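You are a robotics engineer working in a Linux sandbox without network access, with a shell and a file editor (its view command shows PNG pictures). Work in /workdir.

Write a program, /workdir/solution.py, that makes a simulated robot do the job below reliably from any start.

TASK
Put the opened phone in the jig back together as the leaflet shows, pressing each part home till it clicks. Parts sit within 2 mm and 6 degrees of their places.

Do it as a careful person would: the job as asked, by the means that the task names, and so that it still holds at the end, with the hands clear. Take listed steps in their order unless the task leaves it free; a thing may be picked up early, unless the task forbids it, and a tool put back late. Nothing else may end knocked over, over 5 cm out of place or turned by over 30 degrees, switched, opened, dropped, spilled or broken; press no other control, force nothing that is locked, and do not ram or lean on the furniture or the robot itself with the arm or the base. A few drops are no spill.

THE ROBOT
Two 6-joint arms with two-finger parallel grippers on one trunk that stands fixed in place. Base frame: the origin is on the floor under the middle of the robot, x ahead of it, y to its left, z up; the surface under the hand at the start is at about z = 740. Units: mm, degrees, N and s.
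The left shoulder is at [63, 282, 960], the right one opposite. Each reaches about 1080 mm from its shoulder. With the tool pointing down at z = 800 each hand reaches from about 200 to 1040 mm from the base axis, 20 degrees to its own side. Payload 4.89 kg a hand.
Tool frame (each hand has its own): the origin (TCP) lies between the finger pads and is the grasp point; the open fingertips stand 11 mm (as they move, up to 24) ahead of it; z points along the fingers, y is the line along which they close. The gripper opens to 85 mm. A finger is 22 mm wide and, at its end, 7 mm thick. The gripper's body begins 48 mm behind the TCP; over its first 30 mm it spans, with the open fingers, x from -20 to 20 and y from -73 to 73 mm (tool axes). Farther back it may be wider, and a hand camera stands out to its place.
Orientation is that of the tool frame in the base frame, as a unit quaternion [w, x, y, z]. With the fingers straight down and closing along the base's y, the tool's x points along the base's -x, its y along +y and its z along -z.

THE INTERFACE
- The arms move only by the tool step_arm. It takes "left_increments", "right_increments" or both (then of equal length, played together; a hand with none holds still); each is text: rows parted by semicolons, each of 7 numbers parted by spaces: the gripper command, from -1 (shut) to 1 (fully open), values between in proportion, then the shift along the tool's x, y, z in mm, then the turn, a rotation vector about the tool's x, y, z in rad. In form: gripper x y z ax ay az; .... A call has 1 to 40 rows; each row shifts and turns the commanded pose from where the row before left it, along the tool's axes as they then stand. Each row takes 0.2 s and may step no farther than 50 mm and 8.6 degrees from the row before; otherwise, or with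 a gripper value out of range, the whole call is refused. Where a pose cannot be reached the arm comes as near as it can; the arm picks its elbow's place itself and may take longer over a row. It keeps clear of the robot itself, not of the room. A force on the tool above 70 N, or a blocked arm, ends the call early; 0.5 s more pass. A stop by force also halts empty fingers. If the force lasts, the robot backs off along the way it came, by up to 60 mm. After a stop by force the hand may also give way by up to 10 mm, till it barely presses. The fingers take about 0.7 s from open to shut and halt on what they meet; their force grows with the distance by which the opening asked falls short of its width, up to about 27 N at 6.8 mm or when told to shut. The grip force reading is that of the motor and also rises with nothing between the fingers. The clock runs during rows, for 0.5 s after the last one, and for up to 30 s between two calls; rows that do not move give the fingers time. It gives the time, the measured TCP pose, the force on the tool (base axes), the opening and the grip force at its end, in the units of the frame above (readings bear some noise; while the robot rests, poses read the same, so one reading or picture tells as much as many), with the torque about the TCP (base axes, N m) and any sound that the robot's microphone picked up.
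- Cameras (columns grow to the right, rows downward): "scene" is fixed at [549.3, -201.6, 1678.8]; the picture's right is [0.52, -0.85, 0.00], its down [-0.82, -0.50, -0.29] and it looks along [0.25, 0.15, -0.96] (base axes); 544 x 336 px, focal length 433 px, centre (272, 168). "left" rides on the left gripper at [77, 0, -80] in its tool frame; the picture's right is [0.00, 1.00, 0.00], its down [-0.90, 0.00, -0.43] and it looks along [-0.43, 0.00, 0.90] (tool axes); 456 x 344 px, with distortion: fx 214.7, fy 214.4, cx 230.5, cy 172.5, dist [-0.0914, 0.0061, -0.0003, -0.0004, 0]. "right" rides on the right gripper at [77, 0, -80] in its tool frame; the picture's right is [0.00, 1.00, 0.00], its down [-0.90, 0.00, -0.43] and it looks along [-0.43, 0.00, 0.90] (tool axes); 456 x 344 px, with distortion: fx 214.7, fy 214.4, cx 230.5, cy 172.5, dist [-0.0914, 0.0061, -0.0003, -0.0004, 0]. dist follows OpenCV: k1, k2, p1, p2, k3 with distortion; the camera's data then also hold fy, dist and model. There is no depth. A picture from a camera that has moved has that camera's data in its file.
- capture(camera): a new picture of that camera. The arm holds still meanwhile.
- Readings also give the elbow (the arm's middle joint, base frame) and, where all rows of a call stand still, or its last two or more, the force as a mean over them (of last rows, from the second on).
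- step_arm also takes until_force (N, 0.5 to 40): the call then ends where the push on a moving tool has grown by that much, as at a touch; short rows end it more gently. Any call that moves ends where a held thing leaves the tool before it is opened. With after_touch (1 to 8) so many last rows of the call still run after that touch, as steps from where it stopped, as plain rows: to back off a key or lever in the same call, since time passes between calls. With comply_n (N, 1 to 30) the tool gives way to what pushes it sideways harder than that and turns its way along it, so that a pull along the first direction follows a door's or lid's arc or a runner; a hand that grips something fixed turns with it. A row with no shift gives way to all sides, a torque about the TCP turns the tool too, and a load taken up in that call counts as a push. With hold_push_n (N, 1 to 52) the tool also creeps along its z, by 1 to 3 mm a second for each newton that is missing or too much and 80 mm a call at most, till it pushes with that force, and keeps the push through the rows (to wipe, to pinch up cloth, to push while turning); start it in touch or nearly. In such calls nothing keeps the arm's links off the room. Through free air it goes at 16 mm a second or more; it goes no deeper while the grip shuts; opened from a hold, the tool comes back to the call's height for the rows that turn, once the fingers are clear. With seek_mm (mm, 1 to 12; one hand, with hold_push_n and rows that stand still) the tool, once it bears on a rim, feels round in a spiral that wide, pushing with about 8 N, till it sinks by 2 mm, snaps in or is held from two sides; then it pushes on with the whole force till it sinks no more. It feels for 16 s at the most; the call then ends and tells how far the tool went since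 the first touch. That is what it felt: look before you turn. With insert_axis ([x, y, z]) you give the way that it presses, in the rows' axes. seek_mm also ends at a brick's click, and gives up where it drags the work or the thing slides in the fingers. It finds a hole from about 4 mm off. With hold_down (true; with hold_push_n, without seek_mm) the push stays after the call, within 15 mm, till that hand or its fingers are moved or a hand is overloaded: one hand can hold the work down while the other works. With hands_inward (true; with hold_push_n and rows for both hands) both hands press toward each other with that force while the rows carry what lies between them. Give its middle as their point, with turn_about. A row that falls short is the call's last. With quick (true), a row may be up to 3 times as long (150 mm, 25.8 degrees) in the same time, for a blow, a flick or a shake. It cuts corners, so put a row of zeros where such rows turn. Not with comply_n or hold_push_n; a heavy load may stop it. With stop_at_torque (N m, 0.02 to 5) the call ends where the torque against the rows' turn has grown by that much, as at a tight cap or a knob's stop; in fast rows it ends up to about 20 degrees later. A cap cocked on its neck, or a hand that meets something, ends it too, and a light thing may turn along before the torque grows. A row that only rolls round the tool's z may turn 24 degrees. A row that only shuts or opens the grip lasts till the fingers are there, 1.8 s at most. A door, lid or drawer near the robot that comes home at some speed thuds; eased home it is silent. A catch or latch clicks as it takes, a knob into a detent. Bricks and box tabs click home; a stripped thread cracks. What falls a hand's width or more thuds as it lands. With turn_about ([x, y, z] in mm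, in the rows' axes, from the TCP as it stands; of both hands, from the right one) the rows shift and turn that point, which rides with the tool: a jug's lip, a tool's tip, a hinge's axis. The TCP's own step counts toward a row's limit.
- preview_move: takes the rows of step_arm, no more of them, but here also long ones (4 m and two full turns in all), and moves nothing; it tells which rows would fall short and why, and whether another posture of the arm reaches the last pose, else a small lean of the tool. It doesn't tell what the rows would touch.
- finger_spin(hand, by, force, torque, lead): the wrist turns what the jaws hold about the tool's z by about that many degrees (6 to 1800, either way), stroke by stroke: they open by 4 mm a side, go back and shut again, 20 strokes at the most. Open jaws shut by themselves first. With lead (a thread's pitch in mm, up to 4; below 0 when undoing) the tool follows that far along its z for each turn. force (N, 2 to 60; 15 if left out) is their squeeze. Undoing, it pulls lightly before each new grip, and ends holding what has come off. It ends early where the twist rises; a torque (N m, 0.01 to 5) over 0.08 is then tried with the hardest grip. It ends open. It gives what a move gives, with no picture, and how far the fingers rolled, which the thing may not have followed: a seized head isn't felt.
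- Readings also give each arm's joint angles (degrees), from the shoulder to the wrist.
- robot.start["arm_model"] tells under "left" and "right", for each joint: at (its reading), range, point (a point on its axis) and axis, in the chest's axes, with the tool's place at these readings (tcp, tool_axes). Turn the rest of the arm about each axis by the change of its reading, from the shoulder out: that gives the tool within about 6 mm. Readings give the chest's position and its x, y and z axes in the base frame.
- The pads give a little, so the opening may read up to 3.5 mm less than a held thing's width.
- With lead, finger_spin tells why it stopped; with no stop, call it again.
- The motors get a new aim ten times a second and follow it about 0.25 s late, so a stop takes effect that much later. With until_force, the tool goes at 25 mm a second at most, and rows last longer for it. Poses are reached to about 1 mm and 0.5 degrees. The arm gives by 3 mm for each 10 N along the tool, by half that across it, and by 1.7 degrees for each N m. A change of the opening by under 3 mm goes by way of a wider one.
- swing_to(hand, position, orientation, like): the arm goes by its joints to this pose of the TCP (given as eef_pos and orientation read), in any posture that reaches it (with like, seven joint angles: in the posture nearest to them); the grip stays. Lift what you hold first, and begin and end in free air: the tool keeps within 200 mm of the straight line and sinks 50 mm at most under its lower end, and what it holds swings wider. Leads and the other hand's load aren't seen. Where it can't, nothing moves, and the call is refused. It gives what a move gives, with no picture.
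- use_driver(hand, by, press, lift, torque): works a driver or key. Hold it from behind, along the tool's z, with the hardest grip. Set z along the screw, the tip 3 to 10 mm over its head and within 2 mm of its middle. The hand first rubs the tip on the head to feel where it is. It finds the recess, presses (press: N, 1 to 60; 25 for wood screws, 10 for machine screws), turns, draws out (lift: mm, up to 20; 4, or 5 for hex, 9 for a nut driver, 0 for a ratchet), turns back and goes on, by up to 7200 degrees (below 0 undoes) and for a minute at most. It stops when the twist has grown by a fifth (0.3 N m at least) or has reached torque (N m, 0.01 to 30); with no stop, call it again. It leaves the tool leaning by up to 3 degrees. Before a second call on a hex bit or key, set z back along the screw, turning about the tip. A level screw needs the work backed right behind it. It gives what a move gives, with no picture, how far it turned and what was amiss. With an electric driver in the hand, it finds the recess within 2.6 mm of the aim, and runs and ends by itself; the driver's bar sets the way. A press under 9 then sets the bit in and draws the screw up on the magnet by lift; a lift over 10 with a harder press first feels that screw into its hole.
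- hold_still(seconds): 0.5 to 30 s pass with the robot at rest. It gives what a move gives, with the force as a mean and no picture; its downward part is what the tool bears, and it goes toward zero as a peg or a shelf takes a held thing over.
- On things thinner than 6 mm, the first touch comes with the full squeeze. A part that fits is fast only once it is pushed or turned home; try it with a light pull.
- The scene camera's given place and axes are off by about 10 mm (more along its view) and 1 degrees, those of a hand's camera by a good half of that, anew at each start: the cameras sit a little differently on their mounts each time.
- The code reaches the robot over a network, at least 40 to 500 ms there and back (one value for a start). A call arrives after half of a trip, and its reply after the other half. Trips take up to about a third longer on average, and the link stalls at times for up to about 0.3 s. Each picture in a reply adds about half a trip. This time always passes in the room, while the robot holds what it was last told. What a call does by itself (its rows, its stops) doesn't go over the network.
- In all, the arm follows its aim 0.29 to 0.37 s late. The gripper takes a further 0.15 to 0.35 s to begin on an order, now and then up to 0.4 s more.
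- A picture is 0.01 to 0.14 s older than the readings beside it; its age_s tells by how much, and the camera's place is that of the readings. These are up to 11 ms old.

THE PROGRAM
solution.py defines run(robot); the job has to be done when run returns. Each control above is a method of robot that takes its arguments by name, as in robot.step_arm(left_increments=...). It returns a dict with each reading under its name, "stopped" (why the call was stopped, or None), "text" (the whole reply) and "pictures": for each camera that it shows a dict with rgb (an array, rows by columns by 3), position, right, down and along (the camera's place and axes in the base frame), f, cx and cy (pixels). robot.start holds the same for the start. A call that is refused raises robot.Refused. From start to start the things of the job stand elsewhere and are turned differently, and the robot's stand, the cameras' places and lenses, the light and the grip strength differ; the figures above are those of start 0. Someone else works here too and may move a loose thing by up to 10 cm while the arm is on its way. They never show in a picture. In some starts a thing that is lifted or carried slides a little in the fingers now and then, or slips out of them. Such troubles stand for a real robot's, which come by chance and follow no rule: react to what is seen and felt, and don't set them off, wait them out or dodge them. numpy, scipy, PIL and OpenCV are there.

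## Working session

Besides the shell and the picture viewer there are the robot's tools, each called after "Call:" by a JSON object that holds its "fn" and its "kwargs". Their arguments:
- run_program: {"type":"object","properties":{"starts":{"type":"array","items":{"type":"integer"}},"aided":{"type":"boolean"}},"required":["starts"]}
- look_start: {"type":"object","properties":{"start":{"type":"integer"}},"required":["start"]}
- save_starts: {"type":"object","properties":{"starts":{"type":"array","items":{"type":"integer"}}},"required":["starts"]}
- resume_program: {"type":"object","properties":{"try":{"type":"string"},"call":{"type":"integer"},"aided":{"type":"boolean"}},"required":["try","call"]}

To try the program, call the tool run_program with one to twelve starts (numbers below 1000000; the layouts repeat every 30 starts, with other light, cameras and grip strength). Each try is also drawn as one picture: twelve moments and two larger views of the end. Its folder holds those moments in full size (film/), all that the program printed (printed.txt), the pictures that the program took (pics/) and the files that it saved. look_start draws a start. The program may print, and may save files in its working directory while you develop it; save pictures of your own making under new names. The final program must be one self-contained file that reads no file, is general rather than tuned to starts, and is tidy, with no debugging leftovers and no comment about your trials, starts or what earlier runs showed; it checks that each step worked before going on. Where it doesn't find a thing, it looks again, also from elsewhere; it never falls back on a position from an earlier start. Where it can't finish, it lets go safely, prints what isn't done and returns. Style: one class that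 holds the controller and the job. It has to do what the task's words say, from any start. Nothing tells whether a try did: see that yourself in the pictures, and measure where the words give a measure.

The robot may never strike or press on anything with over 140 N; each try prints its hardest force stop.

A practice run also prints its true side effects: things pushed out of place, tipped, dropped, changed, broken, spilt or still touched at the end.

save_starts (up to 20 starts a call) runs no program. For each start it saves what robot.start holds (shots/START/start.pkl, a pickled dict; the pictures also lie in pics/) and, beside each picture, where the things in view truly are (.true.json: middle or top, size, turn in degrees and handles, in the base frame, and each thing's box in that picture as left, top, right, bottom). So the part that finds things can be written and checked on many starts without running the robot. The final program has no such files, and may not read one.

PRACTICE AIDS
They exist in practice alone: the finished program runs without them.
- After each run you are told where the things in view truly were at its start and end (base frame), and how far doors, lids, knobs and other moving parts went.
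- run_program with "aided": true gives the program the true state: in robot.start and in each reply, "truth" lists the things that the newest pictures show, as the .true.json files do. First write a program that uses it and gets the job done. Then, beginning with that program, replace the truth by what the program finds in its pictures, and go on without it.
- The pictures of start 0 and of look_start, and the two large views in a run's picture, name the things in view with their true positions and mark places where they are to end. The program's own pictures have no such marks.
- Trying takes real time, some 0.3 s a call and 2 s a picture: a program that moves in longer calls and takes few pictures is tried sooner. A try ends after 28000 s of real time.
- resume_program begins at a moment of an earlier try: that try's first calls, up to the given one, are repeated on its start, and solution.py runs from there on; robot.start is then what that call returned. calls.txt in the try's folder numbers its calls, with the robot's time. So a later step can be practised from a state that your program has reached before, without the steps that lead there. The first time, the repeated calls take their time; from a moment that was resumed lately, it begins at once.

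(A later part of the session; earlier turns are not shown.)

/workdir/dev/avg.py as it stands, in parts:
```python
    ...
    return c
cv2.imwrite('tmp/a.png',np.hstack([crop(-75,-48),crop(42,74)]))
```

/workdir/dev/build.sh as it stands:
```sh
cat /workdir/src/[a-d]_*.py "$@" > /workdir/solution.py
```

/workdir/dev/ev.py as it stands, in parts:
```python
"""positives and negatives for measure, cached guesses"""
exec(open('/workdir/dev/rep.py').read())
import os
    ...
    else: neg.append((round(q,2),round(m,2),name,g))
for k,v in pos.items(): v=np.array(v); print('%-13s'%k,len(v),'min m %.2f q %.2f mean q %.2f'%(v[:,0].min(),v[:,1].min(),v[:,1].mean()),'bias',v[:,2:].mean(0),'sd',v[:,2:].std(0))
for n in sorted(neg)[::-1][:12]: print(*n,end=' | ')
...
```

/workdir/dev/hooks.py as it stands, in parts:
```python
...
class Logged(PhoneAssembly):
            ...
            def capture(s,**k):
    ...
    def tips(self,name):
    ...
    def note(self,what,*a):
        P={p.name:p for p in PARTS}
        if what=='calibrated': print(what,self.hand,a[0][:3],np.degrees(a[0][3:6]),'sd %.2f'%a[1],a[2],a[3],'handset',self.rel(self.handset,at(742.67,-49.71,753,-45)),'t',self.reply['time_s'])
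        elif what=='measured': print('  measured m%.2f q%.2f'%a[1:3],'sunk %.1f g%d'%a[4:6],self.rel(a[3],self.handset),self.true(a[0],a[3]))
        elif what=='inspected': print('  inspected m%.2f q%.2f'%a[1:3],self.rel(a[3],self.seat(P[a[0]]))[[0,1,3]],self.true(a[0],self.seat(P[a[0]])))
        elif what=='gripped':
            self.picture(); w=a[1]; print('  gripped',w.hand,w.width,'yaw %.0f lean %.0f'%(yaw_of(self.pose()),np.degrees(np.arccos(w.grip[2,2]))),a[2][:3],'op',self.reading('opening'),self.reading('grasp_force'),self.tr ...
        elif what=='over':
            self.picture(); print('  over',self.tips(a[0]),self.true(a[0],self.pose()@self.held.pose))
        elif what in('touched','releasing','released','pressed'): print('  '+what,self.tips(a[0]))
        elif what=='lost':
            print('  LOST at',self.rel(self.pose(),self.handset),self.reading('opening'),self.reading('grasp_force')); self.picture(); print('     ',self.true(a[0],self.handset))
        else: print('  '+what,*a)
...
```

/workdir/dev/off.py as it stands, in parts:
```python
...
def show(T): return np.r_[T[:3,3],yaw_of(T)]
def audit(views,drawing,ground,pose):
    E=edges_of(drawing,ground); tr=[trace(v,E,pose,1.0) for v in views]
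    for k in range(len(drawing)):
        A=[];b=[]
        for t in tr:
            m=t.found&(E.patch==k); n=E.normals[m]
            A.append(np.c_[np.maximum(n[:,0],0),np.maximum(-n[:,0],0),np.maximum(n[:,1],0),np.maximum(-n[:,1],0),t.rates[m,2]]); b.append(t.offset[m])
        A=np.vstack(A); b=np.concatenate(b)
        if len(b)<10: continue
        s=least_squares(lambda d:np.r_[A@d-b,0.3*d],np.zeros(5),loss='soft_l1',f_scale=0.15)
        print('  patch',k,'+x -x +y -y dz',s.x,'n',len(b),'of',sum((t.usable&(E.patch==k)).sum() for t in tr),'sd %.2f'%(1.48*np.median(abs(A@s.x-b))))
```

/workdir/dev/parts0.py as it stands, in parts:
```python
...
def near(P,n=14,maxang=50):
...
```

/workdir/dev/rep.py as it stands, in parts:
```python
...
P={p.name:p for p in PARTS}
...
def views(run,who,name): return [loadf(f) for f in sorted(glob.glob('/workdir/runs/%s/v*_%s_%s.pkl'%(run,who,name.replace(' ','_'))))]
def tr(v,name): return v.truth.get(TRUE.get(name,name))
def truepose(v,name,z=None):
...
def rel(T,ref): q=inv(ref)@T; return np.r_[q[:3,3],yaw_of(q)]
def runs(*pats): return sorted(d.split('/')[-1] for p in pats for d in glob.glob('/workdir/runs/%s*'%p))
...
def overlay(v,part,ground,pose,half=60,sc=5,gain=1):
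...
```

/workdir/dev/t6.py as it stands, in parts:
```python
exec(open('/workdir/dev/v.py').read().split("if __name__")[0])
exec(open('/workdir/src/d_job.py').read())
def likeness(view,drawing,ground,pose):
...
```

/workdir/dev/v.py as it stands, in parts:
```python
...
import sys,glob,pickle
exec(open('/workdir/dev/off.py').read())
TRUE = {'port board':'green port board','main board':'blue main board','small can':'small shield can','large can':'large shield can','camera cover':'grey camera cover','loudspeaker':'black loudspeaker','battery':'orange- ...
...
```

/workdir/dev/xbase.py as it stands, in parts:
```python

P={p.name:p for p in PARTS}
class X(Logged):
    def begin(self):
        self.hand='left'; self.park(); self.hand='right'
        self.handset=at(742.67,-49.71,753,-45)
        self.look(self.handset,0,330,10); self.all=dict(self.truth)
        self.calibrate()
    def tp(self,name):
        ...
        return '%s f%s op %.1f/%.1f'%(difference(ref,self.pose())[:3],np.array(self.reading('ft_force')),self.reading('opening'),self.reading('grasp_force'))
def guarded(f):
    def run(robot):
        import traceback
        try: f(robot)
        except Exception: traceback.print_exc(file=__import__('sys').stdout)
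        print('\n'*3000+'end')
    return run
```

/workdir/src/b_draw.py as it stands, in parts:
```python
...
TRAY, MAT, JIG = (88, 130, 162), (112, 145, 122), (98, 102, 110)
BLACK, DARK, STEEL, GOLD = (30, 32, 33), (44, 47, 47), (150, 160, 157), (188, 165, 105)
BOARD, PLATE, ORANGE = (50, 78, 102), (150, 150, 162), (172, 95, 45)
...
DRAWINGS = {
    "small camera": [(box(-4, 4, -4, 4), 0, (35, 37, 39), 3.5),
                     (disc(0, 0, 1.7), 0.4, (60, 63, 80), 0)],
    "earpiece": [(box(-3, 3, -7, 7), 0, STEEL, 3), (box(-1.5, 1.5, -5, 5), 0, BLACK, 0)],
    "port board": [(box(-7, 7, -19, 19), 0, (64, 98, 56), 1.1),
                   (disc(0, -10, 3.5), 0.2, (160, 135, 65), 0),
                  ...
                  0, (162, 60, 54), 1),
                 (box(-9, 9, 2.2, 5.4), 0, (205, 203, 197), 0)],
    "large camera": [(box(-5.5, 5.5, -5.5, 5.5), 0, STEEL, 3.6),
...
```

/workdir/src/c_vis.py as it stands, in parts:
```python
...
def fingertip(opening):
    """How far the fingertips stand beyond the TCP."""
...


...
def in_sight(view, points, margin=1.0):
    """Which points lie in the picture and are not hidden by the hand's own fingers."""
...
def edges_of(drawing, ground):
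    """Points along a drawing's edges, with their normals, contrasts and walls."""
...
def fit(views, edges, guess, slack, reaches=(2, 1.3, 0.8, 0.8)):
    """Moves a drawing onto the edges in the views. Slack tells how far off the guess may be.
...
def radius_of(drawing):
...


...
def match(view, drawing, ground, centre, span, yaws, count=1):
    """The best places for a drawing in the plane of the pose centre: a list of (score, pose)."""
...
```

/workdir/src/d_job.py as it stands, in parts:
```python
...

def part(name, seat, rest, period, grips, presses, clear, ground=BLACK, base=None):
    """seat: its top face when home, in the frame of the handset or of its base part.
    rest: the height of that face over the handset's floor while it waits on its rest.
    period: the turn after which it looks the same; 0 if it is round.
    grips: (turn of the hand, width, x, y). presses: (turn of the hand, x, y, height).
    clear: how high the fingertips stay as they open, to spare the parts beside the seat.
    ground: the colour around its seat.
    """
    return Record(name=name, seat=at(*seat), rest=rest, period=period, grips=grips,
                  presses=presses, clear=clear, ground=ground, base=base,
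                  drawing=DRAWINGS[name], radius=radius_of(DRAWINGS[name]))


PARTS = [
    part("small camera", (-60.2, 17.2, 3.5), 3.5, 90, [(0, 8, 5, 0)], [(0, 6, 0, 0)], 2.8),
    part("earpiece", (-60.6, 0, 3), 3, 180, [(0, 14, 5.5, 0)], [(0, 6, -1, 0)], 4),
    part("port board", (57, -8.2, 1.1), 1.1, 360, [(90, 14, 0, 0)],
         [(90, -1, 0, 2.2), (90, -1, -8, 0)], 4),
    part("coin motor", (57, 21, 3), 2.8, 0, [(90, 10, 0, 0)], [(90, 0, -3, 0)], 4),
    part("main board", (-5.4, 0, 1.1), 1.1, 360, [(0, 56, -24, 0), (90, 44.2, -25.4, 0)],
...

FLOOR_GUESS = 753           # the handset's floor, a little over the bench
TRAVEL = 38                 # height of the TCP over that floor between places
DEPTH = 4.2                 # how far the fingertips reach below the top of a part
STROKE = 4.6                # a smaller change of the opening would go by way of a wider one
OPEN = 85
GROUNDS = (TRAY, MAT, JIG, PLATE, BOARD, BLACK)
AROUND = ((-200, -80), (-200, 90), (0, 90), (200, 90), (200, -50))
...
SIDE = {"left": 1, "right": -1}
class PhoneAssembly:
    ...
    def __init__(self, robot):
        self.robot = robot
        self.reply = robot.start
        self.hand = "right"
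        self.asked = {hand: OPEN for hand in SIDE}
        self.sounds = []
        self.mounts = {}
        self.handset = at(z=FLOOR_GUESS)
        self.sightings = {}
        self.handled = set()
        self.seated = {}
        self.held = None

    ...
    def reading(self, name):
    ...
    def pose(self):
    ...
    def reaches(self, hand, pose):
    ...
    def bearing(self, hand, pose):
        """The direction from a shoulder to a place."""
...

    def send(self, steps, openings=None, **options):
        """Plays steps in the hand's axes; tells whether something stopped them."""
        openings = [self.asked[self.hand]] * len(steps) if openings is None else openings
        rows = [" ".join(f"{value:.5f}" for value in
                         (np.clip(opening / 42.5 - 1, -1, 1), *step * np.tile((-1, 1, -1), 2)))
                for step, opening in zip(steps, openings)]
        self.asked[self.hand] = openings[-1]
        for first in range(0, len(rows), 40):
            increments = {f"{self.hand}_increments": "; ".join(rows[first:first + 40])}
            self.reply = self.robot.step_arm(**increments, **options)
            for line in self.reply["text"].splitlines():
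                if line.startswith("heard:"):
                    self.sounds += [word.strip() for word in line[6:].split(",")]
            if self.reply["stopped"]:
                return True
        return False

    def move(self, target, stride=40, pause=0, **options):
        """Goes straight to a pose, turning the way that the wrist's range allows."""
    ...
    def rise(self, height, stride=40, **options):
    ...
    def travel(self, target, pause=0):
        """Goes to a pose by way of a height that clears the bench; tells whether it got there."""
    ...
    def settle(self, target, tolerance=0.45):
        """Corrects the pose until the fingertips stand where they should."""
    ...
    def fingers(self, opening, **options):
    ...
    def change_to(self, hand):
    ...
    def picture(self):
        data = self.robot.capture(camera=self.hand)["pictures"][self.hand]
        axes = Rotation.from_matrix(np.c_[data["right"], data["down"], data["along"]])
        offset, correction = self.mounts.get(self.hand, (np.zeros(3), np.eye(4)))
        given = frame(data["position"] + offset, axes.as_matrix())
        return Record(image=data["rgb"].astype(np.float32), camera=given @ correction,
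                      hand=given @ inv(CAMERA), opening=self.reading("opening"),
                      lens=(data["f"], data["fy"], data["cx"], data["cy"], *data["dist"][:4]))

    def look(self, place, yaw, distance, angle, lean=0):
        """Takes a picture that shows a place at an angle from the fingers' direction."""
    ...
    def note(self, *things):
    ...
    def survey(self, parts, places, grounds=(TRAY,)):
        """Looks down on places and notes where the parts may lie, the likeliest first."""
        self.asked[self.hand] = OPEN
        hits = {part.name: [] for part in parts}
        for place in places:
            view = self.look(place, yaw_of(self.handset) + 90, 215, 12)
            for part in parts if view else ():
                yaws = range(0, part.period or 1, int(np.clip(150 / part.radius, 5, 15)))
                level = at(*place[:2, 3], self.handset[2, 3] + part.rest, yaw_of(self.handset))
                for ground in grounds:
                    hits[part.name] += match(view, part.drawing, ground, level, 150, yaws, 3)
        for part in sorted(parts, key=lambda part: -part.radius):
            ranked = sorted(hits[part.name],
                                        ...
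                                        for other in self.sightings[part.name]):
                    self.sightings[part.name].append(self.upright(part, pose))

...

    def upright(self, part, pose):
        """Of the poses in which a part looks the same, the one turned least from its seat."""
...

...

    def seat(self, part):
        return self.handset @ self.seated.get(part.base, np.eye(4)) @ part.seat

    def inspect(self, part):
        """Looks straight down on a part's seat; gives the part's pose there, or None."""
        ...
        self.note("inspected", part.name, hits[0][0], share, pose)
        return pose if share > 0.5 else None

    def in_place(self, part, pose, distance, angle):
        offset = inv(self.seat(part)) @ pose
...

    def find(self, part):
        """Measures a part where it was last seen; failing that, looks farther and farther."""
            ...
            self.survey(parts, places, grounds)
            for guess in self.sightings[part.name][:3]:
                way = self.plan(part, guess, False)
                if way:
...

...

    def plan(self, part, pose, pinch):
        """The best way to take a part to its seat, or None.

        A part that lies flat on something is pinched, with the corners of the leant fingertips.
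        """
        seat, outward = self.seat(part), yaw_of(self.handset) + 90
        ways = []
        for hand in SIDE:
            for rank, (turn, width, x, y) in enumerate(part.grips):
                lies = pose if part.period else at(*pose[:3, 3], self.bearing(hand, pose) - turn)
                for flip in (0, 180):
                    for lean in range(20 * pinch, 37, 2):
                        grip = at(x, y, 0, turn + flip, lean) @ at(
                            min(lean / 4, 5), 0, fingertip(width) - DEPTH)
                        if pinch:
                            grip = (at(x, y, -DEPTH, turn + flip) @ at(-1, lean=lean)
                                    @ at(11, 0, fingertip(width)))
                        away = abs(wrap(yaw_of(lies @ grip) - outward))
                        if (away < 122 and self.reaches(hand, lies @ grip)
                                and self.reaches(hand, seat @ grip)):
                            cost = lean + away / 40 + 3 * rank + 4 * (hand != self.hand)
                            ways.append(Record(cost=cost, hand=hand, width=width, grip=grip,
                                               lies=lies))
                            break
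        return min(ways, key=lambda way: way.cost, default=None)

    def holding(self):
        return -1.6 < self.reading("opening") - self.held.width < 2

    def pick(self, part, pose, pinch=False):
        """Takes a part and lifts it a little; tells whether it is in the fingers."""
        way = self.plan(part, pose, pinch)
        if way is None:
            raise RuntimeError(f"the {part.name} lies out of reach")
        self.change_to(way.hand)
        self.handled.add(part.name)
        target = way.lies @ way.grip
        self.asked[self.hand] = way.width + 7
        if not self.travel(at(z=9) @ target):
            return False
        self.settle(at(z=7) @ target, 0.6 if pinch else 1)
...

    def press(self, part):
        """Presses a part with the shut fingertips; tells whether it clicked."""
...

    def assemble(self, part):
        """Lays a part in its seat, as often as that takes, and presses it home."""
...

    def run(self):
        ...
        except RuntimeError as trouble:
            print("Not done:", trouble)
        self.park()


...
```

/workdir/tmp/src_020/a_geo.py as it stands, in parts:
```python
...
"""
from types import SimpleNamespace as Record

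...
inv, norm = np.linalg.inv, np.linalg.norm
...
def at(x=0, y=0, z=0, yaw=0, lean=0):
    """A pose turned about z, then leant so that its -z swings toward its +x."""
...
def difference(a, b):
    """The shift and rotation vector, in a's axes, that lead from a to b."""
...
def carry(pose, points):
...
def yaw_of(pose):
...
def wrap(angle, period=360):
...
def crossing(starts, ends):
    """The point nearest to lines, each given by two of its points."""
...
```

```bash
cd /workdir && cat > tmp/t.py <<'E'
exec(open('/workdir/dev/rep.py').read())
def tilt(p): return np.degrees(np.arccos(min(1,p[2,2])))
def free(vs,part,guess,multi):
    spots=[]
    for v in vs:
        hits=[(*h,g) for g in GROUNDS for h in match(v,part.drawing,g,guess,14,range(-12,13,3) if part.period else [0])]
        score,guess,ground=max(hits,key=lambda h:h[0]); spots.append(guess[:3,3])
    guess=at(*crossing([v.camera[:3,3] for v in vs],spots),yaw_of(guess)); E=edges_of(part.drawing,ground)
    st=[np.eye(4)]+[at(yaw=a,lean=16)@at(yaw=-a) for a in range(0,360,60) if multi]
    res=[fit(vs,E,guess@s,(3,3,4,8,8,6 if part.period else .01),(3,2,1.3,.8,.8)) for s in st]
    return score,max(res,key=lambda r:r[1]),res[0]
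D={}
for run in runs('020'):
    for part in PARTS:
        vs=views(run,'measure',part.name)[:2]
        if len(vs)<2 or not tr(vs[0],part.name): continue
        g=truepose(vs[0],part.name,753+part.rest); m,(pose,q),_=free(vs,part,g,False)
        D.setdefault(part.name,[]).append([pose[2,3]-vs[0].handset[2,3]-part.rest,tilt(pose),q])
for k,v in D.items(): v=np.array(v); print('%-13s'%k,'dz',v[:,0].round(1),'tilt',v[:,1].round(0),'q',v[:,2].min().round(2))
for run,name in (('020_start4','battery'),('020_start1','coin motor')):
    V=views(run,'measure',name)
    for i in range(2,len(V)-1,2):
        vs=V[i:i+2]; t=tr(vs[0],name); part=P[name]
        if not t: continue
        m,(pose,q),(p0,q0)=free(vs,part,truepose(vs[0],name,753+part.rest),True)
        print(name,'m %.2f q %.2f (%.2f tilt %.0f)'%(m,q,q0,tilt(p0)),'tilt %.0f'%tilt(pose),t['tilt'],carry(pose,(0,0,-part.rest/2))-t['centre'],wrap(yaw_of(pose)-t['yaw']).round(1))
E
time python3 tmp/t.py
```

```text
small camera  dz [ 0.1  0.3 -0.2 -0.7 -1. ] tilt [ 1. 10.  2.  4.  2.] q 0.79
earpiece      dz [ 0.4  0.3  0.6 -0.2 -0.7] tilt [2. 4. 6. 3. 4.] q 0.95
port board    dz [-0.3 -0.1 -0.2 -0.2  0. ] tilt [1. 1. 2. 1. 1.] q 0.93
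coin motor    dz [-0.4  0.3  0.5  0.3  0.3] tilt [1. 2. 5. 3. 2.] q 0.95
main board    dz [ 0.  -0.3  0.2  1.  -0. ] tilt [0. 0. 0. 2. 1.] q 0.84
small can     dz [ 0.5  0.3 -0.3 -0.2 -0.7] tilt [0. 1. 2. 3. 1.] q 0.89
large can     dz [-0.3 -0.2  0.   0.4 -0.2] tilt [1. 1. 2. 1. 1.] q 0.91
large camera  dz [-0.5 -1.3 -0.5  0.3 -1. ] tilt [1. 1. 2. 3. 2.] q 0.8
sim card      dz [-0.3 -0.   0.1 -0.8  0.3] tilt [6. 2. 6. 7. 9.] q 0.78
camera cover  dz [-0.4 -0.5 -0.8 -0.6 -1.3] tilt [0. 1. 1. 2. 2.] q 0.82
loudspeaker   dz [-0.5 -0.4 -1.1 -0.2 -0.2] tilt [1. 0. 1. 1. 0.] q 0.79
battery       dz [-0.  -0.2  0.4  0.5  0.3] tilt [0. 0. 1. 1. 1.] q 0.99
back cover    dz [-0.3 -0.3 -0.1 -0.1] tilt [0. 0. 0. 0.] q 0.84
battery m 0.26 q 1.00 (1.00 tilt 18) tilt 18 18 [ 1.65  0.82 -0.  ] -3.4
battery m 0.49 q 0.97 (0.90 tilt 13) tilt 16 18 [ 0.23 -0.77 -0.92] -4.1
battery m 0.48 q 0.98 (0.97 tilt 12) tilt 13 17 [ 0.24 -1.15 -0.21] -4.2
battery m 0.47 q 1.00 (0.99 tilt 11) tilt 13 15 [ 0.38 -0.67 -0.74] -3.3
battery m 0.49 q 0.97 (0.95 tilt 8) tilt 12 13 [ 0.56 -0.65  2.36] -2.7
battery m 0.49 q 1.00 (1.00 tilt 11) tilt 11 13 [ 0.4  -0.05 -0.56] -2.6
battery m 0.51 q 1.00 (0.99 tilt 9) tilt 7 12 [ 0.68 -1.03  2.39] -2.2
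battery m 0.53 q 0.99 (0.99 tilt 10) tilt 10 12 [ 0.69 -0.83  1.03] -2.2
coin motor m 0.73 q 1.00 (1.00 tilt 5) tilt 5 5 [-0.17  0.29  1.04] -0.1
coin motor m 0.69 q 1.00 (1.00 tilt 18) tilt 18 21 [0.46 0.35 0.17] -1.4
coin motor m 0.70 q 1.00 (1.00 tilt 17) tilt 17 19 [-0.11  0.11 -0.1 ] -1.1
coin motor m 0.75 q 1.00 (1.00 tilt 3) tilt 3 0 [ 0.48  0.61 -0.08] -0.0
real	0m27.968s
user	0m27.063s
sys	0m0.849s
```

```bash
cd /workdir && python3 - <<'E'
s=open('src/d_job.py').read()
def sub(a,b,new):
    global s
    i=s.index(a); j=s.index(b,i); s=s[:i]+new+s[j:]
sub('def part(','FLOOR_GUESS','''def describe(name, seat, rest, period, grips, presses, clear, depth=4.0, ground=BLACK, base=None):
    """seat: its top face when home, in the frame of the handset or of its base part.
    rest: the height of that face over the handset's floor while it waits on its rest.
    period: the turn after which it looks the same; 0 if it is round.
    grips: (turn of the hand, width, x, y). presses: (turn of the hand, x, y, height).
    clear: how high the fingertips stay as they open, to spare the parts beside the seat.
    depth: how far the fingertips reach below its top face.
    ground: the colour around its seat.
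    """
    drawing = DRAWINGS[name]
    length, width = np.ptp(drawing[0][0], axis=0)
    pinches = grips if length > OPEN else [(0, width, 0, 0), (90, length, 0, 0)]
    return Record(name=name, seat=at(*seat), rest=rest, period=period, grips=grips,
                  pinches=pinches, presses=presses, clear=clear, depth=depth, ground=ground,
                  base=base, drawing=drawing, radius=radius_of(drawing))


OPEN = 85
PARTS = [
    describe("small camera", (-60.2, 17.2, 3.5), 3.5, 90, [(0, 8, 5, 0)], [(0, 6, 0, 0)],
             2.8, depth=3.5),
    describe("earpiece", (-60.6, 0, 3), 3, 180, [(0, 14, 5.5, 0)], [(0, 6, -1, 0)],
             4, depth=3.6),
    describe("port board", (57, -8.2, 1.1), 1.1, 360, [(0, 38, -3, 0), (90, 14, 0, -7)],
             [(90, -1, 0, 2.2), (90, -1, -8, 0)], 4),
    describe("coin motor", (57, 21, 3), 2.8, 0, [(0, 10, -3, 0)], [(90, 0, -3, 0)],
             4, depth=3.6),
    describe("main board", (-5.4, 0, 1.1), 1.1, 360, [(0, 56, -24, 0), (90, 44.2, -25.4, 0)],
             [(90, -24, 0, 1.4), (0, -20, 12, 1.4)], 4),
    describe("small can", (-39.5, -18.2, 2.4), 0.8, 180, [(90, 13, 0, 0)], [(90, 0, 1, 0)],
             3.3, ground=BOARD, base="main board"),
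    describe("large can", (-17.3, 15.9, 2.4), 0.8, 180, [(90, 22, 0, 2)], [(0, 0, 0, 0)],
             3.3, ground=BOARD, base="main board"),
    describe("large camera", (-39.4, 0, 4), 3.8, 90, [(0, 11, 0, 0)], [(0, 0, 0, 0)],
             4.2, ground=BOARD, base="main board"),
    describe("sim card", (-16.9, -15.4, 1.4), 1, 360, [(0, 15, 0, 0), (90, 22, 0, 0)],
             [(0, 0, 0, 0)], 4.2, ground=(92, 94, 94), base="main board"),
    describe("camera cover", (-51.7, 0, 5.3), 1, 360, [(90, 30, 0, 0)],
             [(0, 0, 0, 0), (0, 0, 16, 0), (0, 0, -16, 0)], 4.3),
    describe("loudspeaker", (57.3, 0, 5.4), 1.7, 360, [(90, 18, 0, 0)],
             [(90, 0, 0, 0), (90, 0, 15, 0), (90, 0, -15, 0)], 4.2),
    describe("battery", (19.8, -7.7, 5), 5.2, 360, [(0, 44, 0, 0), (90, 52, 0, 0)],
             [(90, 0, 0, 0), (90, -14, 0, 0), (90, 14, 0, 0)], 3.6, depth=4.5),
    describe("back cover", (0, 0, 7), 6.9, 360, [(0, 68, 0, 0), (0, 68, 25, 0), (0, 68, -25, 0)],
             [(90, 0, 0, 0), (90, -40, 0, 0), (90, 40, 0, 0)], 0, depth=4.2, ground=JIG),
]

''')
s=s.replace("DEPTH = 4.2                 # how far the fingertips reach below the top of a part\n","SQUEEZE = 4                 # by how much the opening asked falls short of a part's width\n").replace("OPEN = 85\nGROUNDS","GROUNDS")
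s=s.replace("        self.handled = set()\n","        self.tried = []\n")
sub('            self.reply = self.robot.step_arm','            if self.reply["stopped"]','''            self.reply = self.listen(self.robot.step_arm(**increments, **options))
''')
s=s.replace('''    def send(self''','''    def listen(self, reply):
        for line in reply["text"].splitlines():
            if line.startswith("heard:"):
                self.sounds += [word.strip() for word in line[6:].split(",")]
        return reply

    def send(self''')
s=s.replace('data = self.robot.capture(camera=self.hand)["pictures"]','data = self.listen(self.robot.capture(camera=self.hand))["pictures"]')
s=s.replace("self.sightings[part.name].append(self.upright(part, pose))","self.sightings[part.name].append(pose)")
sub('    def upright(','    def seat(','''    def view_of(self, part, pose, turn):
        return self.look(pose, self.bearing(self.hand, pose) + turn,
                         max(135, 2.4 * part.radius), 24)

    def rests(self, part, pose):
        """Whether a part lies level and as high as on its rest."""
        return (abs(self.handset[2, 3] + part.rest - pose[2, 3]) < 2
                and part.radius * norm(pose[:2, 2]) < 2.5)

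    def measure(self, part, guess):
        """Measures a loose part from several sides; None if it is not there."""
        self.asked[self.hand] = OPEN
        views, spots = [], []
        for turn in (30, -30):
            view = self.view_of(part, guess, turn)
            yaws = range(-12, 13, 3) if part.period else [0]
            hits = [(*hit, ground) for ground in GROUNDS if view
                    for hit in match(view, part.drawing, ground, guess, 14, yaws)]
            if not hits:
                return None
            score, guess, ground = max(hits, key=lambda hit: hit[0])
            views.append(view)
            spots.append(guess[:3, 3])
        guess = at(*crossing([view.camera[:3, 3] for view in views], spots), yaw_of(guess))
        edges, spin = edges_of(part.drawing, ground), 6 if part.period else 0.01
        pose, share = fit(views, edges, guess, (3, 3, 4, 12, 12, spin), (3, 2, 1.3, 0.8, 0.8))
        self.note("measured", part.name, score, share, pose, 0, GROUNDS.index(ground))
        if score + share < 1.22 or not -18 < pose[2, 3] - self.handset[2, 3] < 20:
            return None
        if self.rests(part, pose):
            guess = at(*pose[:2, 3], self.handset[2, 3] + part.rest, yaw_of(pose))
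            return fit(views, edges, guess, (3, 3, 0.1, 0.01, 0.01, spin))[0]
        views += filter(None, (self.view_of(part, pose, turn) for turn in (-70, 70)))
        pose, share = fit(views, edges, pose, (3, 3, 4, 12, 12, spin))
        self.note("measured", part.name, score, share, pose, 1, GROUNDS.index(ground))
        return pose

''')
sub('    def in_place(','    def find(','''    def near(self, part, pose, distance, angle):
        """Whether a part lies within a distance and an angle of its seat."""
        offset = inv(self.seat(part)) @ pose
        return (norm(offset[:2, 3]) < distance
                and abs(wrap(yaw_of(offset), part.period or 1)) < angle)

''')
s=s.replace('''            for guess in self.sightings[part.name][:3]:
                way = self.plan(part, guess, False)''','''            for guess in self.sightings[part.name][:3]:
                way = self.plan(part, guess, False)''')
sub('    def plan(','    def press(','''    def plan(self, part, pose, pinch):
        """The best way to take a part to its seat, or None.

        Away from its rest a part is pinched, with the corners of the leant fingertips.
        """
        seat, outward = self.seat(part), yaw_of(self.handset) + 90
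        grips, spins = part.pinches if pinch else part.grips, range(0, 360, part.period or 30)
        ways = []
        for hand, rank, spin, flip in product(SIDE, range(len(grips)), spins, (0, 180)):
            turn, width, x, y = grips[rank]
            lies = pose @ at(yaw=spin)
            for lean in range(20 * pinch, 41, 2):
                grip = at(x, y, 0, turn + flip, lean) @ at(
                    min(lean / 4, 5), 0, fingertip(width) - part.depth)
                if pinch:
                    grip = (at(x, y, -part.depth, turn + flip) @ at(-1, lean=lean)
                            @ at(11, 0, fingertip(width)))
                target = lies @ grip
                away = abs(wrap(yaw_of(target) - outward))
                if (away < 125 and target[2, 0] > 0.26 * pinch - 0.01 and target[2, 2] > 0.72
                        and self.reaches(hand, target) and self.reaches(hand, seat @ grip)):
                    failures = sum((abs(target[:3, 1] @ old[:3, 1]) > 0.9)
                                   + 0.5 * (target[:3, 0] @ old[:3, 0] > 0.9)
                                   for old in self.tried if pinch)
                    cost = (lean + away / 40 + 3 * rank + 4 * (hand != self.hand)
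                            + abs(wrap(yaw_of(lies) - yaw_of(seat))) / 60
                            + 80 * abs(target[2, 1]) + 15 * failures)
                    ways.append(Record(cost=cost, hand=hand, width=width, grip=grip, lies=lies))
                    break
        return min(ways, key=lambda way: way.cost, default=None)

    def holding(self):
        return -2 < self.reading("opening") - self.held.width < 2

    def pick(self, part, pose, pinch):
        """Takes a part and lifts it a little; tells whether it is in the fingers."""
        way = self.plan(part, pose, pinch)
        if way is None:
            raise RuntimeError(f"the {part.name} lies out of reach")
        self.change_to(way.hand)
        target = way.lies @ way.grip
        self.asked[self.hand] = way.width + (6 if pinch else 7)
        if not self.travel(way.lies @ at(z=9) @ way.grip):
            return False
        self.settle(way.lies @ at(z=7) @ way.grip, 0.6 if pinch else 1)
        touched = self.move(target, 0.5 if pinch else 1.5, until_force=2.5)
        if touched and not pinch:
            self.note("blocked", part.name, difference(target, self.pose())[:3])
            self.rise(8, 4)
            return self.pick(part, pose, True)
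        if not touched:
            self.settle(target)
        if pinch:
            self.tried.append(target)
        else:
            self.centre(way.width)
            self.fingers(way.width + 6)
            self.settle(target, 0.6)
        push = {"hold_push_n": 4} if touched else {}
        self.fingers(way.width + 1.3, **push)
        self.fingers(way.width - SQUEEZE, **push)
        x, _, z = difference(target, self.pose())[:3]
        self.held = Record(width=way.width, pose=inv(way.grip @ at(x, 0, z)))
        self.note("gripped", part.name, way, np.array([x, _, z]))
        return not self.rise(8, 3) and self.holding()

    def centre(self, width):
        """Closes the fingers lightly, which sets a part square and midway between them."""
        self.fingers(width - 1.7 + STROKE)
        self.fingers(width - 1.7)

    def put(self, part):
        """Lets the held part down into its seat; tells whether it got there."""
        target = self.seat(part) @ at(z=1.6) @ inv(self.held.pose)
        corners = carry(target, [(x, 0, -fingertip(self.held.width)) for x in (-11, 11)])
        target = at(z=max(0, self.handset[2, 3] + part.clear - corners[:, 2].min())) @ target
        if not (self.travel(at(z=5) @ target, pause=1) and self.holding()):
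            return False
        self.note("over", part.name)
        self.settle(at(z=4) @ target, 0.8)
        if self.move(target, 0.5, until_force=2):
            target[2, 3] = self.pose()[2, 3] + 0.6
            self.note("touched", part.name)
        self.settle(target)
        self.note("releasing", part.name)
        self.release()
        return True

    def release(self):
        self.fingers(self.reading("opening") + STROKE)
        self.held = None
        self.rise(8, 4)

    def let_go(self):
        """Sets down, right below the hand, whatever is still between the fingers."""
        if self.held and self.holding():
            self.rise(-45, 0.8, until_force=2)
            self.release()
        self.held = None

    def square(self, part, pose):
        """Sets a part straight in its seat, by closing the fingers on its upper edge."""
        turn, width, x, y = part.grips[0]
        target = self.seat(part) @ at(x, y, 0, turn)
        target[2, 3] = self.handset[2, 3] + part.clear + fingertip(width)
        self.asked[self.hand] = width + 7.5
        self.travel(at(z=5) @ target)
        if not self.move(target, 0.5, until_force=2):
            self.settle(target, 0.35)
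            self.centre(width)
        self.note("squared", part.name)
        self.release()

    def slide(self, part, pose):
        """Draws a part that lies a little off toward its seat, under a light fingertip."""
        seat = self.seat(part)
        yaw = wrap(yaw_of(pose) - yaw_of(seat), part.period or 1e-6)
        lies = at(*pose[:2, 3], seat[2, 3], yaw_of(seat) + yaw)
        turn, x, y, height = part.presses[0]
        self.asked[self.hand] = 0
        target = lies @ at(x, y, height + fingertip(0) + 6, turn)
        self.travel(target)
        self.settle(target, 0.7)
        self.rise(-7, 0.25, until_force=1.5)
        self.note("sliding", part.name)
        self.move(seat @ inv(lies) @ self.pose(), 0.4, pause=2, hold_push_n=1.5)
        self.note("slid", part.name)
        self.rise(6, 6)

''')
sub('    def assemble(','    def run(','''    def ease_home(self, part):
        """Checks how a part lies in its seat, sets it right and presses it; tells if it clicked."""
        for attempt in range(4):
            self.asked[self.hand] = 0
            pose = self.inspect(part)
            if pose is None or not self.near(part, pose, 7, 25):
                return False
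            self.sightings[part.name] = [pose]
            if self.clicks() > len(self.seated):
                return True
            if self.near(part, pose, 1.5 + 0.15 * attempt, 3.5 + 0.7 * attempt) and self.press(part):
                return True
            self.slide(part, pose)
        return self.clicks() > len(self.seated)

    def clicks(self):
        """How many parts are fast, going by what was heard."""
        return self.sounds.count("snap") - self.sounds.count("pop")

    def assemble(self, part):
        """Lays a part in its seat, as often as that takes, and presses it home."""
        self.tried = []
        for attempt in range(9):
            pose = self.find(part)
            if attempt % 2 and self.near(part, pose, 7, 25) and self.ease_home(part):
                break
            if not (self.pick(part, pose, not self.rests(part, pose)) and self.put(part)):
                self.note("lost", part.name)
                self.let_go()
                self.sightings[part.name] = []
                continue
            self.sightings[part.name] = [self.seat(part)]
            if part.name == "small camera":
                self.square(part, pose)
            if self.ease_home(part):
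                break
        else:
            raise RuntimeError(f"the {part.name} did not click home")
        pose = self.inspect(part)
        pose = self.sightings[part.name][0] if pose is None else pose
        self.sightings[part.name] = [pose]
        self.seated[part.name] = inv(self.handset) @ pose
        self.note("done", part.name, self.near(part, pose, 2, 6))

''')
s=s.replace('''            print("Not done:", trouble)
''','''            print("Not done:", trouble)
            self.let_go()
''')
open('src/d_job.py','w').write(s)
a=open('src/a_geo.py').read().replace("from types import","from itertools import product\nfrom types import"); open('src/a_geo.py','w').write(a)
h=open('dev/hooks.py').read()
h=h.replace("'sunk %.1f g%d'%a[4:6]","'tilt %.0f g%d'%(np.degrees(np.arccos(min(1,a[3][2,2]))),a[5])").replace("'released','pressed'): print('  '+what,self.tips(a[0]))","'released','pressed','squared','sliding','slid'): print('  '+what,self.tips(a[0]),'f',self.reading('ft_force'))")
h=h.replace('''def run(robot):
    Logged(robot).run()
    print('\\n'*3000+'end')
''','''def guarded(f):
    def run(robot):
        import traceback,sys
        try: f(robot)
        except Exception: traceback.print_exc(file=sys.stdout)
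        print('\\n'*3000+'end')
    return run
run=guarded(lambda robot:Logged(robot).run())
''')
open('dev/hooks.py','w').write(h)
x=open('dev/xbase.py').read(); x=x[:x.index('def guarded')].replace("P={p.name:p for p in PARTS}","P={p.name:p for p in PARTS}"); open('dev/xbase.py','w').write(x)
E
cat > tmp/t.py <<'E'
exec(open('/workdir/dev/rep.py').read())
exec(open('/workdir/dev/off.py').read().split('def audit')[1].join(['def audit','']))
part=P['sim card']
for run in runs('020'):
    vs=views(run,'measure',part.name)[:2]; g=truepose(vs[0],part.name,753+part.rest)
    pose,q=fit(vs,edges_of(part.drawing,TRAY),g,(3,3,.1,.01,.01,6)); print(run,q); audit(vs,part.drawing,TRAY,pose)
ims=[overlay(v,part,TRAY,fit([v],edges_of(part.drawing,TRAY),truepose(v,part.name,754),(3,3,.1,.01,.01,6))[0],26,7) for run in ('020_start4','020_start2') for v in views(run,'measure',part.name)[:2]]
ims+=[overlay(v,part,part.ground,fit([v],edges_of(part.drawing,part.ground),truepose(v,part.name,755.5),(3,3,.1,.01,.01,6))[0],26,7) for run in ('020_start4','020_start2') for v in views(run,'inspect',part.name)[:2]]
cv2.imwrite('tmp/a.png',np.vstack([np.hstack(ims[:4]),np.hstack(ims[4:])]))
E
python3 tmp/t.py
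```

```text
020_start1 0.9548387096774194
  patch 0 +x -x +y -y dz [-0.13 -0.15  0.22 -0.3  -0.2 ] n 79 of 79 sd 0.14
  patch 1 +x -x +y -y dz [-0.22  0.22 -0.52  0.63  0.81] n 76 of 76 sd 0.13
020_start17 1.0
  patch 0 +x -x +y -y dz [-0.09 -0.06  0.1   0.04  0.05] n 99 of 99 sd 0.09
  patch 1 +x -x +y -y dz [-0.08  0.07 -0.4   0.31  0.65] n 76 of 76 sd 0.07
020_start2 0.8258064516129032
  patch 0 +x -x +y -y dz [-0.23 -0.23 -0.01 -0.4   0.26] n 79 of 79 sd 0.31
  patch 1 +x -x +y -y dz [-0.17  0.38 -0.59  0.64  0.59] n 76 of 76 sd 0.13
020_start3 0.9476744186046512
  patch 0 +x -x +y -y dz [ 0.03 -0.1   0.39 -0.12 -0.28] n 96 of 96 sd 0.11
  patch 1 +x -x +y -y dz [-0.1   0.47 -0.17  0.38  0.25] n 76 of 76 sd 0.08
020_start4 0.5741935483870968
  patch 0 +x -x +y -y dz [-0.22 -0.07  0.19 -0.04 -0.13] n 79 of 79 sd 0.40
  patch 1 +x -x +y -y dz [-0.14  0.06 -1.93  1.98  1.87] n 76 of 76 sd 0.16
```

View /workdir/tmp/a.png

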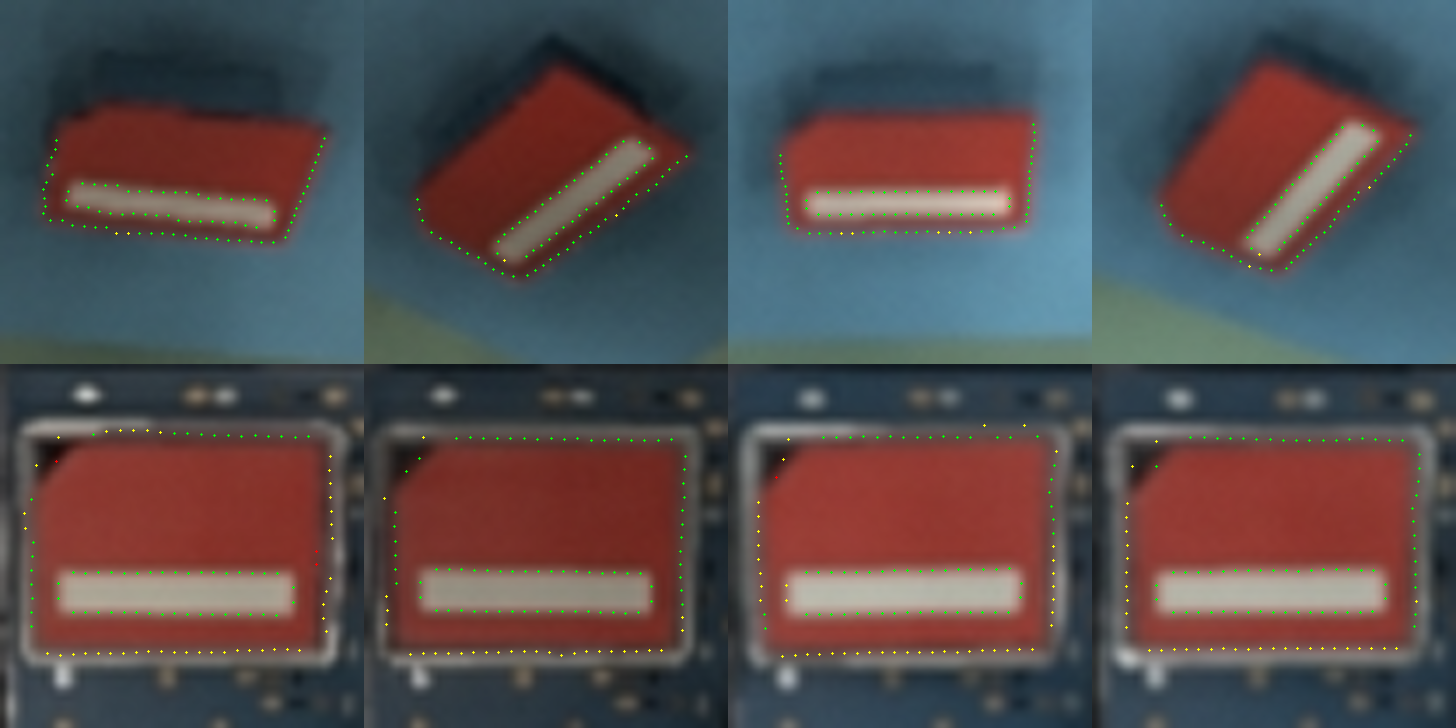

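```bash
cd /workdir && sed -i 's/(box(-9, 9, 2.2, 5.4), 0, (205/(box(-9, 9, 2.05, 5.25), 0.2, (205/' src/b_draw.py && cat > dev/ei.py <<'E'
exec(open('/workdir/dev/rep.py').read())
def insp(v,part,seat):
    hits=match(v,part.drawing,part.ground,seat,5,range(-15,16,3) if part.period else [0])
    pose,share=fit([v],edges_of(part.drawing,part.ground),hits[0][1],(2,2,.01,.01,.01,8 if part.period else .01))
    return hits[0][0],share,pose
for k,part in enumerate(PARTS):
    o=[];neg=[]
    for run in runs(*(sys.argv[1:] or ('020','017'))):
        for v in views(run,'inspect',part.name):
            seat=v.handset@v.seated.get(part.base,np.eye(4))@part.seat; t=truepose(v,part.name)
            m,q,pose=insp(v,part,seat)
            if t is not None: e=rel(t,pose); o.append([m,q,e[0],e[1],wrap(e[3],part.period or 1e-6)])
        for v in views(run,'inspect',PARTS[k-1].name)[-1:] if k else views(run,'calibrate','start')[-1:]:
            seat=v.handset@(at(-5.4,0,1.1) if part.base else np.eye(4))@part.seat
            if in_sight(v,seat[:3,3]): neg.append(insp(v,part,seat)[:2])
    v=np.array(o); print('%-13s'%part.name,len(v),'min m %.2f q %.2f'%(v[:,0].min(),v[:,1].min()),'bias',v[:,2:].mean(0),'sd',v[:,2:].std(0),'empty max',np.max(neg,0) if neg else '')
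E
python3 dev/ei.py
```

```text
small camera  12 min m 0.36 q 0.82 bias [ 0.02 -0.24  1.59] sd [0.33 0.37 2.23] empty max [0.37 0.64]
earpiece      12 min m 0.63 q 1.00 bias [ 0.04 -0.12  0.35] sd [0.35 0.29 0.37] empty max [0.28 0.57]
port board    12 min m 0.60 q 0.80 bias [0.14 0.07 0.34] sd [0.57 0.16 0.68] empty max [0.41 0.67]
coin motor    12 min m 0.59 q 0.85 bias [ 0.01 -0.11  0.  ] sd [0.4  0.28 0.  ] empty max [0.19 0.33]
main board    12 min m 0.52 q 0.72 bias [ 0.22 -0.24 -0.1 ] sd [0.31 0.34 0.43] empty max [0.29 0.2 ]
small can     13 min m 0.27 q 0.54 bias [-0.03  0.79  6.52] sd [ 0.77  2.56 22.4 ] empty max [0.28 0.57]
large can     12 min m 0.66 q 0.99 bias [-0.18 -0.03  0.11] sd [0.15 0.41 0.4 ] empty max [0.43 0.6 ]
large camera  12 min m 0.55 q 0.89 bias [ 0.21 -0.1  -0.04] sd [0.32 0.32 0.75] empty max [0.29 0.38]
sim card      12 min m 0.73 q 0.53 bias [0.1  0.1  0.34] sd [0.38 0.26 0.55] empty max [0.18 0.42]
camera cover  12 min m 0.36 q 0.88 bias [ 0.13 -0.16  0.19] sd [0.15 0.18 0.39] empty max [0.08 0.28]
loudspeaker   12 min m 0.33 q 0.90 bias [ 0.17 -0.13  0.04] sd [0.54 0.38 0.41] empty max [0.13 0.47]
battery       10 min m 0.62 q 0.84 bias [-0.12 -0.18  0.23] sd [0.37 0.29 0.31] empty max [0.47 0.94]
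back cover    8 min m 0.64 q 0.76 bias [ 0.27 -0.22  0.21] sd [0.36 0.25 0.32] empty max [0.16 0.39]
```

```bash
cd /workdir && python3 - <<'E'
s=open('src/d_job.py').read()
s=s.replace("return pose if share > 0.5 else None","return pose if hits[0][0] + share > 1.1 else self.measure(part, seat)")
s=s.replace('''        seat = self.seat(part)
        view = self.look(seat, yaw_of(self.handset) + 90, 128''','''        seat = self.seat(part)
        self.asked[self.hand] = 0
        view = self.look(seat, yaw_of(self.handset) + 90, 128''').replace('''            self.asked[self.hand] = 0
            pose = self.inspect(part)''','''            pose = self.inspect(part)''')
open('src/d_job.py','w').write(s)
E
cat > dev/x6.py <<'E'
class Y(Logged):
    rng=None; err=None; done=()
    def seat(self,part):
        s=super().seat(part)
        return s if self.err is None else s@self.err
    def put(self,part):
        if part.name not in self.done:
            self.done+=(part.name,); r=self.rng
            if r.random()<0.6 or not part.period: a=r.uniform(0,7); d=r.uniform(2.2,3.2); e=(d*np.cos(a),d*np.sin(a),0,0)
            else: e=(0,0,0,r.choice([-1,1])*min(9,200/part.radius))
            if part.name=='small camera': e=(r.uniform(-1,1),r.uniform(-1,1),0,r.choice([-9,9]))
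            print('  INJECT',np.round(e,1)); self.err=at(*e)
        try: return super().put(part)
        finally: self.err=None
    def square(self,part,pose):
        self.inspect(part); super().square(part,pose)
    def assemble(self,part):
        try: super().assemble(part)
        except RuntimeError as e:
            print('  GAVE UP',e); self.let_go()
            if part.name=='main board': raise
            self.seated[part.name]=inv(self.handset)@self.seat(part); self.sounds.append('snap')
def run(robot):
    j=Y(robot); j.rng=np.random.default_rng(int(abs(robot.start['left_eef_pos'][0])*10)); j.run()
run=guarded(run)
E
sed -i 's/for attempt in range(9):/for attempt in range(ATTEMPTS):/; s/^SQUEEZE = 4 /ATTEMPTS = 9                # tries to get a part into its seat\nSQUEEZE = 4 /' src/d_job.py; echo "ATTEMPTS=3" >> dev/x6.py; sh dev/build.sh dev/hooks.py dev/x6.py; python3 -c "import ast;ast.parse(open('solution.py').read())"; python3 -m pyflakes solution.py 2>&1 | head
```

```text
python3.13: No module named pyflakes
```

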